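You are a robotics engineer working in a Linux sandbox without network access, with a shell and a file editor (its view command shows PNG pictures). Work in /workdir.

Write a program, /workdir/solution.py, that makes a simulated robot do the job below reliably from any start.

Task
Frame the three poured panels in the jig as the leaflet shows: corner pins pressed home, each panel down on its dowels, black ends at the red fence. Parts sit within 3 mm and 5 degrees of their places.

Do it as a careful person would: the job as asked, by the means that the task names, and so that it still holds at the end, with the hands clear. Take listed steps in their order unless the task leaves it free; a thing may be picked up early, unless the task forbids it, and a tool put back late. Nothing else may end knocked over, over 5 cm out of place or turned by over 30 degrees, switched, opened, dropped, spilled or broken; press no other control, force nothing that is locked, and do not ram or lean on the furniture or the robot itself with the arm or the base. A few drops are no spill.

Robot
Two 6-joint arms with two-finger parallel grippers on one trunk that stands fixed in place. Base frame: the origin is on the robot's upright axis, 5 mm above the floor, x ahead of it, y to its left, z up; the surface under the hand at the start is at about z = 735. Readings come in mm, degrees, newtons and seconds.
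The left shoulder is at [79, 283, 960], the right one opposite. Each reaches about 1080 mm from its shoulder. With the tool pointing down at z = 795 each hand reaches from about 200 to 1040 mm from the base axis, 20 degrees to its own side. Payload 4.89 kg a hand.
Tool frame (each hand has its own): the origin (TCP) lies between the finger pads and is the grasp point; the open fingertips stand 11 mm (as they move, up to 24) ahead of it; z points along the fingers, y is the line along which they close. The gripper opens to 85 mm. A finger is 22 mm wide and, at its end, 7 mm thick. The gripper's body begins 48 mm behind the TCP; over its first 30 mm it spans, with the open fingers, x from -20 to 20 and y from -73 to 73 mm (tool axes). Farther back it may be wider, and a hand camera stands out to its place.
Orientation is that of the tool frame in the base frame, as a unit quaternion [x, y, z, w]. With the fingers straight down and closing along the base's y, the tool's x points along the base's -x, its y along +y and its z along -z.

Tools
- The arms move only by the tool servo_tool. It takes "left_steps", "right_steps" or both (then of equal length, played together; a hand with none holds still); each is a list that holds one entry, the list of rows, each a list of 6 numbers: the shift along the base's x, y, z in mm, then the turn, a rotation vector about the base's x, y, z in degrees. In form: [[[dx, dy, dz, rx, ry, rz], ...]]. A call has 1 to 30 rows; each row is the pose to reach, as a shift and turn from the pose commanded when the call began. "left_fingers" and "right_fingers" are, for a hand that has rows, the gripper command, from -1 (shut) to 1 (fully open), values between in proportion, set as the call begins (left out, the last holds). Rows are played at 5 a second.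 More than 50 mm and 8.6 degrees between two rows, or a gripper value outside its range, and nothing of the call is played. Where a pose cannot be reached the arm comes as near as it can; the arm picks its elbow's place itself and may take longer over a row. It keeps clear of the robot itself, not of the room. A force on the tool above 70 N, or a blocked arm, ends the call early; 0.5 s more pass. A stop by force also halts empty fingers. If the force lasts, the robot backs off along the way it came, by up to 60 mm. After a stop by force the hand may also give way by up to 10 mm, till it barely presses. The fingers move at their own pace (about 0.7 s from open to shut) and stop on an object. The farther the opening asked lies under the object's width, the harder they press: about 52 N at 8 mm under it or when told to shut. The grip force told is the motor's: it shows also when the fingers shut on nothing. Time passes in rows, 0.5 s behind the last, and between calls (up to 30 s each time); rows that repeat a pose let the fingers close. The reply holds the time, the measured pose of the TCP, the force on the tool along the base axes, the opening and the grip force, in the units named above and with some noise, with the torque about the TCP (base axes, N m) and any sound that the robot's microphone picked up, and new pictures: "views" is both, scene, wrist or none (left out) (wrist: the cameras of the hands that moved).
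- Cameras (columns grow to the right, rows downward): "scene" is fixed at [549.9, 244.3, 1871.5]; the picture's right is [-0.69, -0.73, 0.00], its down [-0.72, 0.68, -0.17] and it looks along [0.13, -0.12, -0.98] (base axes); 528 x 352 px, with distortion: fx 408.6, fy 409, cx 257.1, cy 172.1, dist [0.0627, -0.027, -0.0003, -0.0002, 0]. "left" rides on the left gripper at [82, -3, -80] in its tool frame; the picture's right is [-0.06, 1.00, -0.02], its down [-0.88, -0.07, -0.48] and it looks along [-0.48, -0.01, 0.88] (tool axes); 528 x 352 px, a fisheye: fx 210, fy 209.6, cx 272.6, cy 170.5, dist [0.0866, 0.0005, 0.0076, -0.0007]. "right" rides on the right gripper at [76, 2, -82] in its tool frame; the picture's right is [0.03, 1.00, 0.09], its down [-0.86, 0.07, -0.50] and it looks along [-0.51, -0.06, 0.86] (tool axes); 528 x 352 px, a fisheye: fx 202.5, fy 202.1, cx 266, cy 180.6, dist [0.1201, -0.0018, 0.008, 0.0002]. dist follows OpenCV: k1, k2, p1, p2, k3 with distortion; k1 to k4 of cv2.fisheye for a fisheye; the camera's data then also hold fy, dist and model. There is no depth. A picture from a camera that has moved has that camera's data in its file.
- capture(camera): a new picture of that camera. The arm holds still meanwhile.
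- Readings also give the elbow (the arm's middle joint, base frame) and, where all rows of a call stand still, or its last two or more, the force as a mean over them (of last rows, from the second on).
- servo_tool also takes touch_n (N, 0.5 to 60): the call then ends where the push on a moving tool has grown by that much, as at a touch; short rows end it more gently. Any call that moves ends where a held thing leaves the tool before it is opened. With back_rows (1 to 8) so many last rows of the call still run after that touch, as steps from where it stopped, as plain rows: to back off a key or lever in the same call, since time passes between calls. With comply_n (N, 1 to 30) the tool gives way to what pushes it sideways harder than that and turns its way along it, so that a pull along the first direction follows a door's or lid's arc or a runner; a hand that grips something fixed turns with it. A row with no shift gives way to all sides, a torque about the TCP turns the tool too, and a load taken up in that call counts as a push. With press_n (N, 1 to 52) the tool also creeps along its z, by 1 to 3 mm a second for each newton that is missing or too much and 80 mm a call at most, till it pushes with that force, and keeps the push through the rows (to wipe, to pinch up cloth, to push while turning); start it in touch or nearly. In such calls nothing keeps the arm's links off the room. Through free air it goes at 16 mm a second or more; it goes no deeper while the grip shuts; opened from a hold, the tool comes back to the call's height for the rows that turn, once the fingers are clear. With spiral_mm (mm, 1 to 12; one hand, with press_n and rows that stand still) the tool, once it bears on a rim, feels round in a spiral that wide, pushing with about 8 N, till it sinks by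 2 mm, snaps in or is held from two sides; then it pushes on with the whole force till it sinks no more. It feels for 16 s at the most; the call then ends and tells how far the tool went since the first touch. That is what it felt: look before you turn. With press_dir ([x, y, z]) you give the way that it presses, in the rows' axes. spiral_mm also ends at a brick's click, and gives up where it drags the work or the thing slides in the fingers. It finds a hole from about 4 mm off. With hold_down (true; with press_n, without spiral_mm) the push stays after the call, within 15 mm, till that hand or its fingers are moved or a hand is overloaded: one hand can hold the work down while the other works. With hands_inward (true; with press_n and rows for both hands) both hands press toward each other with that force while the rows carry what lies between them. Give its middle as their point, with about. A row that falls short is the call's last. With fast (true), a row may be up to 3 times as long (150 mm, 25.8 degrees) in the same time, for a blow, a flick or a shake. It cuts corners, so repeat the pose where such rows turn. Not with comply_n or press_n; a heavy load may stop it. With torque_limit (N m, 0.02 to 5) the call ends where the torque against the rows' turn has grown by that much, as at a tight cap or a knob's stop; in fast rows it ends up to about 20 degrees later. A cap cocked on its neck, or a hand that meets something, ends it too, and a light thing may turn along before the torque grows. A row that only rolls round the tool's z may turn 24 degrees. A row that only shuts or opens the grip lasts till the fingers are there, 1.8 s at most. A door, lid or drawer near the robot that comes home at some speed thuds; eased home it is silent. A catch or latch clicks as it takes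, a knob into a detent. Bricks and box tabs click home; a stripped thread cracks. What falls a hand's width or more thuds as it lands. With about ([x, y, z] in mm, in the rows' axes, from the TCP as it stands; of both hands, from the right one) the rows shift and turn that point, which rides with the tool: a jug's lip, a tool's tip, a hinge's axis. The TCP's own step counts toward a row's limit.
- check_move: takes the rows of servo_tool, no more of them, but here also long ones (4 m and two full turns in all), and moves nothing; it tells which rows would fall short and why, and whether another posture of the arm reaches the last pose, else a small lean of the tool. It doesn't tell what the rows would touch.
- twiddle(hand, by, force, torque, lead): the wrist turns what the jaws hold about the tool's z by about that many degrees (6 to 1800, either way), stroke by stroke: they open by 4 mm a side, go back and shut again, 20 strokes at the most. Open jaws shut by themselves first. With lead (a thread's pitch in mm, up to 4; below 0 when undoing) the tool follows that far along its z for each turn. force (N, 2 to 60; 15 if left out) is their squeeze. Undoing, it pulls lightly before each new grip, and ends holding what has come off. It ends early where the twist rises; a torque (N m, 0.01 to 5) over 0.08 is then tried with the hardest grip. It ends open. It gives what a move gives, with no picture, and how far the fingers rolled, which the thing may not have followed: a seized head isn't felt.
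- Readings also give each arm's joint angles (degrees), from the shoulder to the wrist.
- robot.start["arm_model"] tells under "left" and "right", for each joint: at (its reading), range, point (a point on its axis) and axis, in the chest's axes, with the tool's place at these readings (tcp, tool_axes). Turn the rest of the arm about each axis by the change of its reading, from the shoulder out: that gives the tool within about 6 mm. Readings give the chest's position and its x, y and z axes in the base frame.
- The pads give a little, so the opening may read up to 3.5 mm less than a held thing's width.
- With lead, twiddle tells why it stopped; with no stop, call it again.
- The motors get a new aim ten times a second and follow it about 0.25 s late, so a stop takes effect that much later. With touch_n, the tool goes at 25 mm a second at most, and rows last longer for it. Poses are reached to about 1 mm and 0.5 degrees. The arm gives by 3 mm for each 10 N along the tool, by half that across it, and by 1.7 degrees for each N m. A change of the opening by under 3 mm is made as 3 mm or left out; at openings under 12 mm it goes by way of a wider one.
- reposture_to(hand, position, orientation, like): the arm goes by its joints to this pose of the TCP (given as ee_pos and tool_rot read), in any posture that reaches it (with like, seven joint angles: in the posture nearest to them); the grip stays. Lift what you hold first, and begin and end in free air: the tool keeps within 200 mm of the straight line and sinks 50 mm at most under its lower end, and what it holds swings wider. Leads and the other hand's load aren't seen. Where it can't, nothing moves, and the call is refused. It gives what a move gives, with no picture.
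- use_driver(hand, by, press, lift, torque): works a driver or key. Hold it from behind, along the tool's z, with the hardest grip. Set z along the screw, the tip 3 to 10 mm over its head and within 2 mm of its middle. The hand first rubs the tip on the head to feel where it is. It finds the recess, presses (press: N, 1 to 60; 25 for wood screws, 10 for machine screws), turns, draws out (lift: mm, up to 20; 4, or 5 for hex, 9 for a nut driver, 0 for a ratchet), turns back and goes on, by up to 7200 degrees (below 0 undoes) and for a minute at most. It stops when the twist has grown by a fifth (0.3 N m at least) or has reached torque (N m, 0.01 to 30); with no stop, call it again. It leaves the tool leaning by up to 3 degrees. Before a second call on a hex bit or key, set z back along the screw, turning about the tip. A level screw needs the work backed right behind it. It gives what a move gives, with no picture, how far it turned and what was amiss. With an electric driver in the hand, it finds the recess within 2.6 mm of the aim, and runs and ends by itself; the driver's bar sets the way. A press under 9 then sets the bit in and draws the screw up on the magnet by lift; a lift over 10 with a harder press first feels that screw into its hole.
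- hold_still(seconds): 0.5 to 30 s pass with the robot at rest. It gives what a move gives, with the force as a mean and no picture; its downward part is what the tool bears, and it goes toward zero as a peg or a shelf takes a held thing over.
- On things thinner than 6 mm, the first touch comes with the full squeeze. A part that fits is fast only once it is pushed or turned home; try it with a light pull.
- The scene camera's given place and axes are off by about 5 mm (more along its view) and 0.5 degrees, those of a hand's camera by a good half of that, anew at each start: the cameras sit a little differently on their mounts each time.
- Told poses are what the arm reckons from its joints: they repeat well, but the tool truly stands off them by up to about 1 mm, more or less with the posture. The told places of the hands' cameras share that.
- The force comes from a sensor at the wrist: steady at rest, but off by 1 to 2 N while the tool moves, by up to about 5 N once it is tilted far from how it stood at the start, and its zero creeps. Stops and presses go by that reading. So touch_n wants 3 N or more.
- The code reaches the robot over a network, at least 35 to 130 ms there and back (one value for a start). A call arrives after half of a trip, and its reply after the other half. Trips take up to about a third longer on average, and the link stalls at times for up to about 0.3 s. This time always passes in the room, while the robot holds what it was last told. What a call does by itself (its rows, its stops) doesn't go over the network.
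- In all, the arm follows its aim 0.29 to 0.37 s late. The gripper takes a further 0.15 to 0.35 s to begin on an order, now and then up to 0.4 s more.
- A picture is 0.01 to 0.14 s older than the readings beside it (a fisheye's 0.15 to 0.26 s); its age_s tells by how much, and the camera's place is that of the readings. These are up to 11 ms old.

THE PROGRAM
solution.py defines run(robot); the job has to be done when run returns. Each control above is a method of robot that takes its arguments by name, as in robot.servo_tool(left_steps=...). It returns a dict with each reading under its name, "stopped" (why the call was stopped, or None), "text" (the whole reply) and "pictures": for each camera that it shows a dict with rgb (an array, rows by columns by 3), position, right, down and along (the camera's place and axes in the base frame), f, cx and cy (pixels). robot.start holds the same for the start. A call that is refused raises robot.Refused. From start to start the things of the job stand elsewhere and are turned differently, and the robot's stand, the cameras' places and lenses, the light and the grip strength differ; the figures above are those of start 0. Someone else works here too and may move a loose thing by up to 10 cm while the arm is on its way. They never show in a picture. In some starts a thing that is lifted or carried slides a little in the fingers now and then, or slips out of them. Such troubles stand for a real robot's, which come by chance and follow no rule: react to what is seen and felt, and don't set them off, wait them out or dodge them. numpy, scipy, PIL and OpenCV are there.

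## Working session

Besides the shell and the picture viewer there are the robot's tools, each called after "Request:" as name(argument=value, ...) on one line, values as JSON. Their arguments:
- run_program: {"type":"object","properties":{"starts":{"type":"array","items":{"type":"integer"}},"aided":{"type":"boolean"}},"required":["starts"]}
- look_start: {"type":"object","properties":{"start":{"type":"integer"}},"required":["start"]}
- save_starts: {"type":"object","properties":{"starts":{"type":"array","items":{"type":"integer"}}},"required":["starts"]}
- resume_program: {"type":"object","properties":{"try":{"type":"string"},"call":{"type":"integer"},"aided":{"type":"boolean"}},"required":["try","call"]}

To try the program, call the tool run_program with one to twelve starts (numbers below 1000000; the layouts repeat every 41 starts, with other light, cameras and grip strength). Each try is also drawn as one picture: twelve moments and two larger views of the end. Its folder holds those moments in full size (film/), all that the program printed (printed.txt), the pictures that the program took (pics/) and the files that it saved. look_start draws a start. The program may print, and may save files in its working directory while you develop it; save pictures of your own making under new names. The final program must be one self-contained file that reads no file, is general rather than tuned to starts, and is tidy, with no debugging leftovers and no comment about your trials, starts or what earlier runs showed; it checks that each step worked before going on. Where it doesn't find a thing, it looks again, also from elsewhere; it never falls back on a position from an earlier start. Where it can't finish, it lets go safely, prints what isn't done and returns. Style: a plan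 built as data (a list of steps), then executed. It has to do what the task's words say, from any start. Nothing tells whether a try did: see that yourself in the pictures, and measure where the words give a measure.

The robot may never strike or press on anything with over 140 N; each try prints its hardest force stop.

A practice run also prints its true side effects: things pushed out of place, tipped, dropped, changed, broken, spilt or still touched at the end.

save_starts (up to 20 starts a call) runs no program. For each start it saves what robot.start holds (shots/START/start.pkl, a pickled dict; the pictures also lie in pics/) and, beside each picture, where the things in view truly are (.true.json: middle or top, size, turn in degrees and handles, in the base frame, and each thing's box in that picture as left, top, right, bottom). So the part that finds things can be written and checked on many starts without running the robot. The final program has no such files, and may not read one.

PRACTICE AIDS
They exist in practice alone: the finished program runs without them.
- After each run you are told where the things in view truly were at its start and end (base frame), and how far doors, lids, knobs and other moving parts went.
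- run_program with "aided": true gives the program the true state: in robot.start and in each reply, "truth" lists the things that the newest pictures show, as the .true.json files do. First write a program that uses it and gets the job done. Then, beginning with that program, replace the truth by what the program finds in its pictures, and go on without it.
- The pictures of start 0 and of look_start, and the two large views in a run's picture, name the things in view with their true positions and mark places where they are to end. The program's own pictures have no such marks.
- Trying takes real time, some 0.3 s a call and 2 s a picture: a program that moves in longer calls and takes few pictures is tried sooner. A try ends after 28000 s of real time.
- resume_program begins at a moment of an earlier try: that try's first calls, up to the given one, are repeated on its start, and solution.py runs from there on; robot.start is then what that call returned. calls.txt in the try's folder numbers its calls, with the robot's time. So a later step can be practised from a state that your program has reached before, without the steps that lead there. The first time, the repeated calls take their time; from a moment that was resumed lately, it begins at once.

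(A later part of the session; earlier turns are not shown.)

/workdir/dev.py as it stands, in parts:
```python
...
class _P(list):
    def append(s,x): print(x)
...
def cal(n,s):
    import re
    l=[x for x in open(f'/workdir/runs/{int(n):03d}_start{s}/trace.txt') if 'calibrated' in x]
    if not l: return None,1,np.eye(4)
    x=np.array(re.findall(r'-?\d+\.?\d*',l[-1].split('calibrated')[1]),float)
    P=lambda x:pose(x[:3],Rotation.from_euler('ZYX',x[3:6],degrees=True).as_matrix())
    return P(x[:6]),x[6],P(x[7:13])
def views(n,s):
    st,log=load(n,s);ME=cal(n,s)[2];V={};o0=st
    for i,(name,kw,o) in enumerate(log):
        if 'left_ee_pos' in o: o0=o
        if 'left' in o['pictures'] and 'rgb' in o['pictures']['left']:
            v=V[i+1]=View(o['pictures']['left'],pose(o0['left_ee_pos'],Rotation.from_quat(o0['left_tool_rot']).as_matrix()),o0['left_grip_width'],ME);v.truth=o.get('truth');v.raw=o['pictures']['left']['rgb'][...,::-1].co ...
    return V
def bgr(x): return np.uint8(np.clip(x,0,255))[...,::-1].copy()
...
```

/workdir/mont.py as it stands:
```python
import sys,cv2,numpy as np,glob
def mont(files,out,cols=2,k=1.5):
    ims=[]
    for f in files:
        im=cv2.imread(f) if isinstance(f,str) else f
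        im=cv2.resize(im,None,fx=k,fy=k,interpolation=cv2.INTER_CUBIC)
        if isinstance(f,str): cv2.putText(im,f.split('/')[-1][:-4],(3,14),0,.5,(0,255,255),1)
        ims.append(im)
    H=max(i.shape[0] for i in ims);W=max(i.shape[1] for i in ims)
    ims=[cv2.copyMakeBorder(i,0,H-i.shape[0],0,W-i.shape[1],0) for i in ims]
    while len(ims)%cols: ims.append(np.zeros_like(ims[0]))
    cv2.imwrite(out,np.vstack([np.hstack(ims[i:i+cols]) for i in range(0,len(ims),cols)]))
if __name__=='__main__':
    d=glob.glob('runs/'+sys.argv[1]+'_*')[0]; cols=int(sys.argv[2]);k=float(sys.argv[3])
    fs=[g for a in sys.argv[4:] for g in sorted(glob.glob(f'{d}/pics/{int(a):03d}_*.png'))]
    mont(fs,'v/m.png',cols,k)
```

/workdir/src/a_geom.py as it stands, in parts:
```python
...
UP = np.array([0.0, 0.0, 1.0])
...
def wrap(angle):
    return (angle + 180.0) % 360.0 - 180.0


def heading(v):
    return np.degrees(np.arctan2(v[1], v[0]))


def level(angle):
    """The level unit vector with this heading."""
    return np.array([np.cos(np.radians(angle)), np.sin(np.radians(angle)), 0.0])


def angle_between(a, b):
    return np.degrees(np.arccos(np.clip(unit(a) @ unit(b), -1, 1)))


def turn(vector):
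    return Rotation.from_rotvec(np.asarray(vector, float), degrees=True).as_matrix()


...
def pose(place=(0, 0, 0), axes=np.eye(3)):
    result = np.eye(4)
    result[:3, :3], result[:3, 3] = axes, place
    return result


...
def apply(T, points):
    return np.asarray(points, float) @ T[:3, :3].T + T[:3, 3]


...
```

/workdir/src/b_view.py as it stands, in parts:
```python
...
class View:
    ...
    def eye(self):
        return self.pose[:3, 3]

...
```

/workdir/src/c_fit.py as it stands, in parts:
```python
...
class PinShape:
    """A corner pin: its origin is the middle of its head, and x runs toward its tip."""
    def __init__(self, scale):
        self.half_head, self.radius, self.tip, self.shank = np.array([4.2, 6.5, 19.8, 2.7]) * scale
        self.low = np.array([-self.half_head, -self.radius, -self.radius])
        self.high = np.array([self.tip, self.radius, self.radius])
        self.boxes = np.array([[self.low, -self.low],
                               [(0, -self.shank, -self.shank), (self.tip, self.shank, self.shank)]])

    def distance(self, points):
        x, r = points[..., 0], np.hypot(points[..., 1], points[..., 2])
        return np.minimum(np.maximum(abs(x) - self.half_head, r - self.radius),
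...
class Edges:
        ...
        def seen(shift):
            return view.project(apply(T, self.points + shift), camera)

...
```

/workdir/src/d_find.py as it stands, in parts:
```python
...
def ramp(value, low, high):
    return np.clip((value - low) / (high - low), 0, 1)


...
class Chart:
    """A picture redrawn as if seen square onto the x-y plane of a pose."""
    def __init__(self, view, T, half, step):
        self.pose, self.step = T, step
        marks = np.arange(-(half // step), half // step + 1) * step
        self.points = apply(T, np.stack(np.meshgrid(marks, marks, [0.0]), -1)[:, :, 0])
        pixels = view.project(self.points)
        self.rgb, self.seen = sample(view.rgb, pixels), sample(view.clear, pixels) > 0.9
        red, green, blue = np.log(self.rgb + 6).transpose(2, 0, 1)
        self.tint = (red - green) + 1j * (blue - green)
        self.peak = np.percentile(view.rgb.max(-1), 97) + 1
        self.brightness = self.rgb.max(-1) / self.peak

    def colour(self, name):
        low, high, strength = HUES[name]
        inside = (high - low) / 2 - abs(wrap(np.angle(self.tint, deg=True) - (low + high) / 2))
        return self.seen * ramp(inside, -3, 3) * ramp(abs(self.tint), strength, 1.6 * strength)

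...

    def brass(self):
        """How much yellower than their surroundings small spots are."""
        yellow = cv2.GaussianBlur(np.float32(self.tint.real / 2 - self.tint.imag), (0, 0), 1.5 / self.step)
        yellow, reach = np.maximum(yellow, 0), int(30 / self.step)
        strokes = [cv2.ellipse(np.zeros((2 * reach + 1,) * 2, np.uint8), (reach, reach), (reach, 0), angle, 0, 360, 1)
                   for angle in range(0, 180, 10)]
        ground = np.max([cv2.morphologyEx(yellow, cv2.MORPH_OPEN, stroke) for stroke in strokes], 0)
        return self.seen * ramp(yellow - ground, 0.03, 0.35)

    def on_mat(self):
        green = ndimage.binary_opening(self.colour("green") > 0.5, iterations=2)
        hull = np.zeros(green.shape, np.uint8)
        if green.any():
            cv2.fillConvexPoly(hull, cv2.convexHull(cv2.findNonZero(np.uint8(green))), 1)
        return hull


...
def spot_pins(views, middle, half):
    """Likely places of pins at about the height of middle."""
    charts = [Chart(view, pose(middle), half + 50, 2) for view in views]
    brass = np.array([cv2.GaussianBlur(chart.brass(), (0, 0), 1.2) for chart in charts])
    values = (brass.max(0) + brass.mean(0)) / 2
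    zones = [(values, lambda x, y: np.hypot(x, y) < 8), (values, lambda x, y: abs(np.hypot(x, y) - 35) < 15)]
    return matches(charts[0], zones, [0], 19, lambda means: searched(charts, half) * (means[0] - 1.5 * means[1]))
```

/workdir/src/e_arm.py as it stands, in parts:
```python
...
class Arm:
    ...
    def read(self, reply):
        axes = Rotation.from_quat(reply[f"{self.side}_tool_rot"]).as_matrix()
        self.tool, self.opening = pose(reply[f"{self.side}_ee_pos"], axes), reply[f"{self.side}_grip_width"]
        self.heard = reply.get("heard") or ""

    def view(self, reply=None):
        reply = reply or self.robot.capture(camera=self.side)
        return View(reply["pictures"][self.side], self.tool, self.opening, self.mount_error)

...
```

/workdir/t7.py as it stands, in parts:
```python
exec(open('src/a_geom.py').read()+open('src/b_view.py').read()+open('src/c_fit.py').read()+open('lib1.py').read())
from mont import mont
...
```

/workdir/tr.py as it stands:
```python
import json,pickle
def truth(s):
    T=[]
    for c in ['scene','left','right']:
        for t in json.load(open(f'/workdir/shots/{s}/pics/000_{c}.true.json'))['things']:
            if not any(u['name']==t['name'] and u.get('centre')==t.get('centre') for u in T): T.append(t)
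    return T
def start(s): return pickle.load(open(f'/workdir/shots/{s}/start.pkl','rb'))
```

View /workdir/v/m.png

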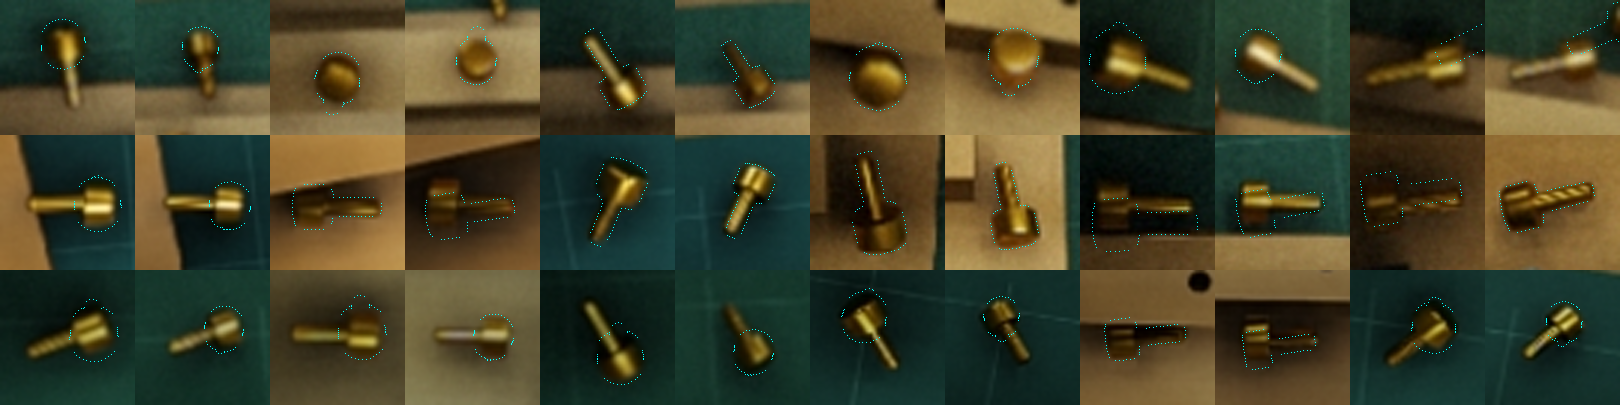

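```bash
cd /workdir && cat > t10.py <<'E'
from dev import *
D=[]
for s in(2,13,20,29,21,36):
    V=views(10,s);k=list(V);J,sc,ME=cal(10,s);z=J[2,3]-12*sc
    for i in(-8,-6,-4,-2):
        vs=[V[k[i]],V[k[i+1]]]
        tg=apply(vs[1].tool,(80,0,-80)+160*turn([0,-7,0])[:,2])
        P=[t for t in vs[1].truth if 'corner' in t['name'] and np.linalg.norm((t['centre']-tg)[:2])<45]
        if P: D.append((s,sc,z,vs,min(P,key=lambda t:np.linalg.norm(t['centre']-tg))))
if __name__=='__main__':
  ims=[[],[],[]]
  for s,sc,z,vs,t in D:
    for v in vs:
        c=Chart(v,pose(t['centre']),60,.8);sl=np.s_[50:101,50:101]
        y=cv2.GaussianBlur(np.float32(c.tint.real/2-c.tint.imag),(0,0),.7)
        ims[0].append(bgr(c.rgb[sl]*1.3));ims[1].append(cv2.applyColorMap(np.uint8(255*ramp(y[sl],-.5,2)),cv2.COLORMAP_JET));ims[2].append(bgr(255*np.dstack([c.brass()[sl]]*3)))
  mont(sum([r[i:i+18] for i in(0,18) for r in ims],[]),'v/m.png',18,1.9)
E
python3 t10.py
```

```text
(no output)
```

View /workdir/v/m.png

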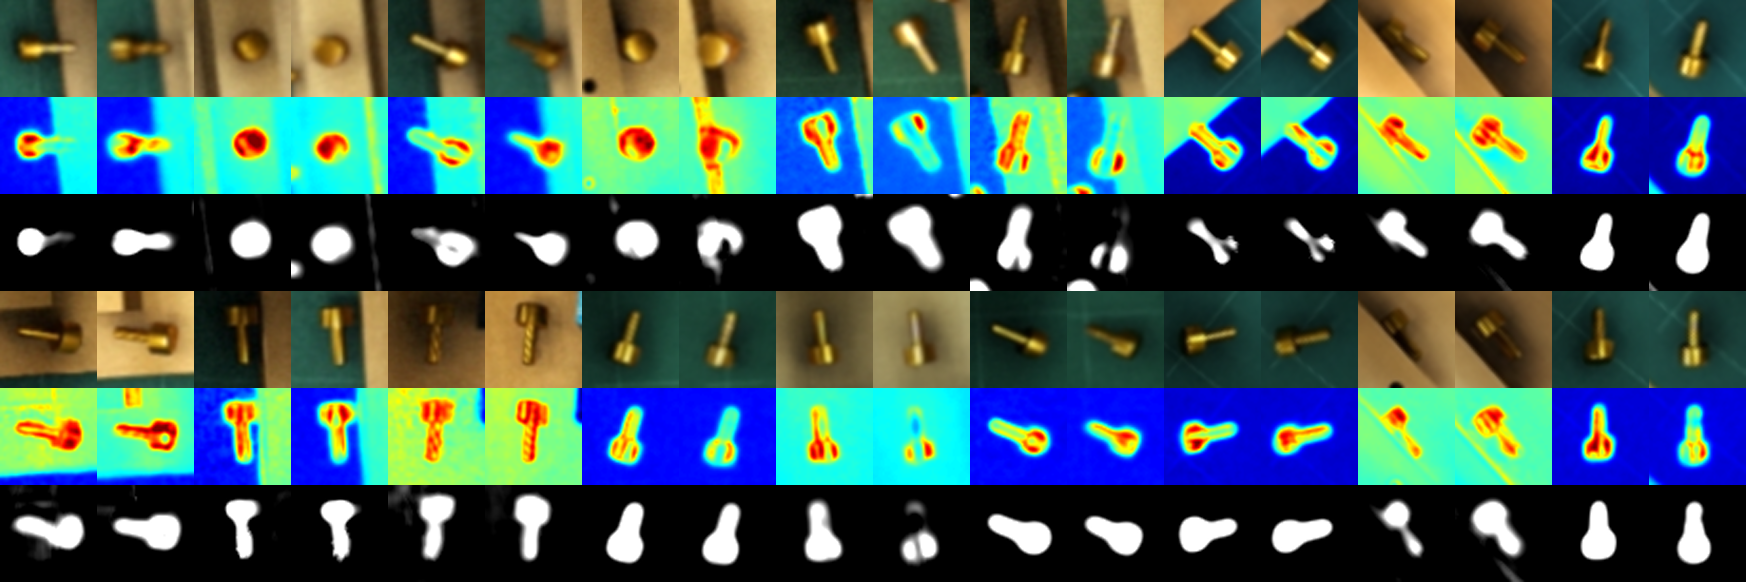

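```bash
cd /workdir && python3 - <<'E'
s=open('src/d_find.py').read()
a=s.index("    def brass(self):"); b=s.index("    def on_mat")
s=s[:a]+'''    def small_spots(self, values):
        """How far the values rise above their surroundings, leaving out whatever is long or wide."""
        values, reach = cv2.GaussianBlur(np.float32(values), (0, 0), 0.7), int(30 / self.step)
        strokes = [cv2.ellipse(np.zeros((2 * reach + 1,) * 2, np.uint8), (reach, reach), (reach, 0), angle, 0, 360, 1)
                   for angle in range(0, 180, 10)]
        return self.seen * (values - np.max([cv2.morphologyEx(values, cv2.MORPH_OPEN, s) for s in strokes], 0))

    def brass(self):
        yellow = np.maximum(self.tint.real / 2 - self.tint.imag, 0.25)
        return ramp(self.small_spots(yellow), 0.03, 0.35)

    def glints(self):
        return ramp(self.small_spots(np.log(self.rgb[..., 0] + 40)), 0.12, 0.4) * self.colour("wood")

    def silhouette(self, solids):
        """The part of a level chart that these convex solids cover."""
        mask = np.zeros(self.seen.shape, np.uint8)
        for corners in solids:
            sight = corners - self.eye
            marks = self.eye + sight * (self.pose[2, 3] - self.eye[2]) / sight[:, 2:] - self.points[0, 0]
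            cv2.fillConvexPoly(mask, cv2.convexHull(np.int32(marks[:, :2] / self.step * 16)), 1, shift=4)
        return mask.astype(bool)

'''+s[b:]
s=s.replace("self.pose, self.step = T, step","self.pose, self.step, self.eye = T, step, view.eye")
s+='''

def measure_pin(shape, place, views):
    """The pose of the pin whose outline best covers the brass near this place, and how well it does."""
    charts = [Chart(view, pose(place), 50, 0.8) for view in views]
    maps = [np.maximum(chart.brass(), chart.glints()) for chart in charts]

    def placed(x):
        return pose(x[:3], turn(UP * x[3]) @ turn([0, x[4], 0]))

    def outlines(x):
        solids = shape.solids[:1] if x[4] == 90 else shape.solids       # a standing pin may hide its shank
        return [chart.silhouette(apply(placed(x), solids)) for chart in charts]

    def gain(x):
        return sum((values[inside] - 0.45).sum() for values, inside in zip(maps, outlines(x)))

    def climb(x, steps):
        best, ways = gain(x), np.diag([1, 1, 1.5, 5, 4])[:3 if abs(x[4]) == 90 else 5]
        for step, way, sign in itertools.product(steps, ways, (-1, 1)):
            trial = x + step * way * sign
            if (trial[4] == x[4] or abs(trial[4]) < 22) and (value := gain(trial)) > best:
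                x, best = trial, value
        return x

    guesses = [np.r_[place - 4 * level(yaw), yaw, 0] for yaw in range(0, 360, 40)]
    guesses += [np.r_[place + rise * UP, 0, pitch] for rise, pitch in ((0, 90), (18, 90), (0, -90))]
    x = climb(max((climb(guess, (3, 3, 2)) for guess in guesses), key=gain), (2, 1, 1, 1, 0.5, 0.5))
    quality = [values[inside].mean() - values[ndimage.binary_dilation(inside, iterations=8) & ~inside].mean()
               for values, inside in zip(maps, outlines(x)) if inside.any()]
    return placed(x), np.sum(quality) / len(views)
'''
open('src/d_find.py','w').write(s)
s=open('src/c_fit.py').read()
s=s.replace('''                               [(0, -self.shank, -self.shank), (self.tip, self.shank, self.shank)]])
''','''                               [(0, -self.shank, -self.shank), (self.tip, self.shank, self.shank)]])
        self.solids = np.array([[(x, *(high[1] * level(angle)[:2])) for x in (low[0], high[0])
                                 for angle in range(0, 360, 20)] for low, high in self.boxes])
''')
open('src/c_fit.py','w').write(s)
E
cat > t9.py <<'E'
from t10 import *
for s,sc,z,vs,t in D:
    t0=time.time();X,score=next(spot_pins(vs,np.array([*t['centre'][:2],z+12]),14))
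    Y,q=measure_pin(PinShape(sc),X[:3,3],vs)
    print(s,f"h {t['centre'][2]-z:.0f} sc {score:.2f} q {q:.2f}",(apply(Y,(7.8*sc,0,0))-t['centre']).round(1),'tilt',t['tilt'],round(angle_between(Y[:3,0],-UP)),'yaw',round(wrap(heading(Y[:3,0])-t['yaw'])),round(time.time()-t0,1))
E
python3 t9.py
```

```text
2 h 7 sc 0.54 q 0.68 [ 0.6  0.  -1. ] tilt 96 82 yaw -177 0.2
2 h 20 sc 0.62 q 0.86 [ 1.   1.  -1.1] tilt 0 0 yaw -95 0.2
2 h 12 sc 0.70 q 0.78 [ 1.7  0.7 -0.4] tilt 90 96 yaw 90 0.2
13 h 18 sc 0.69 q 0.79 [ 0.   0.  -2.5] tilt 0 0 yaw 85 0.2
13 h 5 sc 0.77 q 0.88 [0.7 0.4 0.8] tilt 75 70 yaw 2 0.2
13 h 12 sc 0.57 q 0.67 [ 0.4 -0.9 -1. ] tilt 90 86 yaw 2 0.2
20 h 8 sc 0.40 q 0.74 [ 0.7 -0.9 -0.8] tilt 95 90 yaw 10 0.2
20 h 12 sc 0.69 q 0.84 [ 0.1 -0.7  0.3] tilt 90 94 yaw 89 0.2
20 h 7 sc 0.72 q 0.80 [ 0.7 -0.2 -0.8] tilt 90 82 yaw 1 0.2
29 h 13 sc 0.79 q 0.81 [ 0.3 -0.9 -0.2] tilt 90 98 yaw -1 0.2
29 h 7 sc 0.65 q 0.78 [ 0.2 -0.9  0.1] tilt 90 90 yaw -6 0.2
29 h 13 sc 0.75 q 0.83 [ 0.1 -1.3  0.1] tilt 90 90 yaw 0 0.2
21 h 6 sc 0.77 q 0.86 [ 0.1  0.1 -0.2] tilt 90 86 yaw 0 0.2
21 h 11 sc 0.70 q 0.73 [-0.6 -0.4  0.1] tilt 90 92 yaw 3 0.2
21 h 6 sc 0.74 q 0.79 [-0.6 -0.1  1.8] tilt 90 84 yaw -3 0.2
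36 h 5 sc 0.74 q 0.80 [ 0.  -0.2  1.1] tilt 90 82 yaw 2 0.2
36 h 11 sc 0.70 q 0.76 [-0.4 -0.8  0.6] tilt 90 78 yaw 2 0.2
36 h 5 sc 0.75 q 0.83 [-0.7 -0.8  1.6] tilt 90 86 yaw 0 0.2
```

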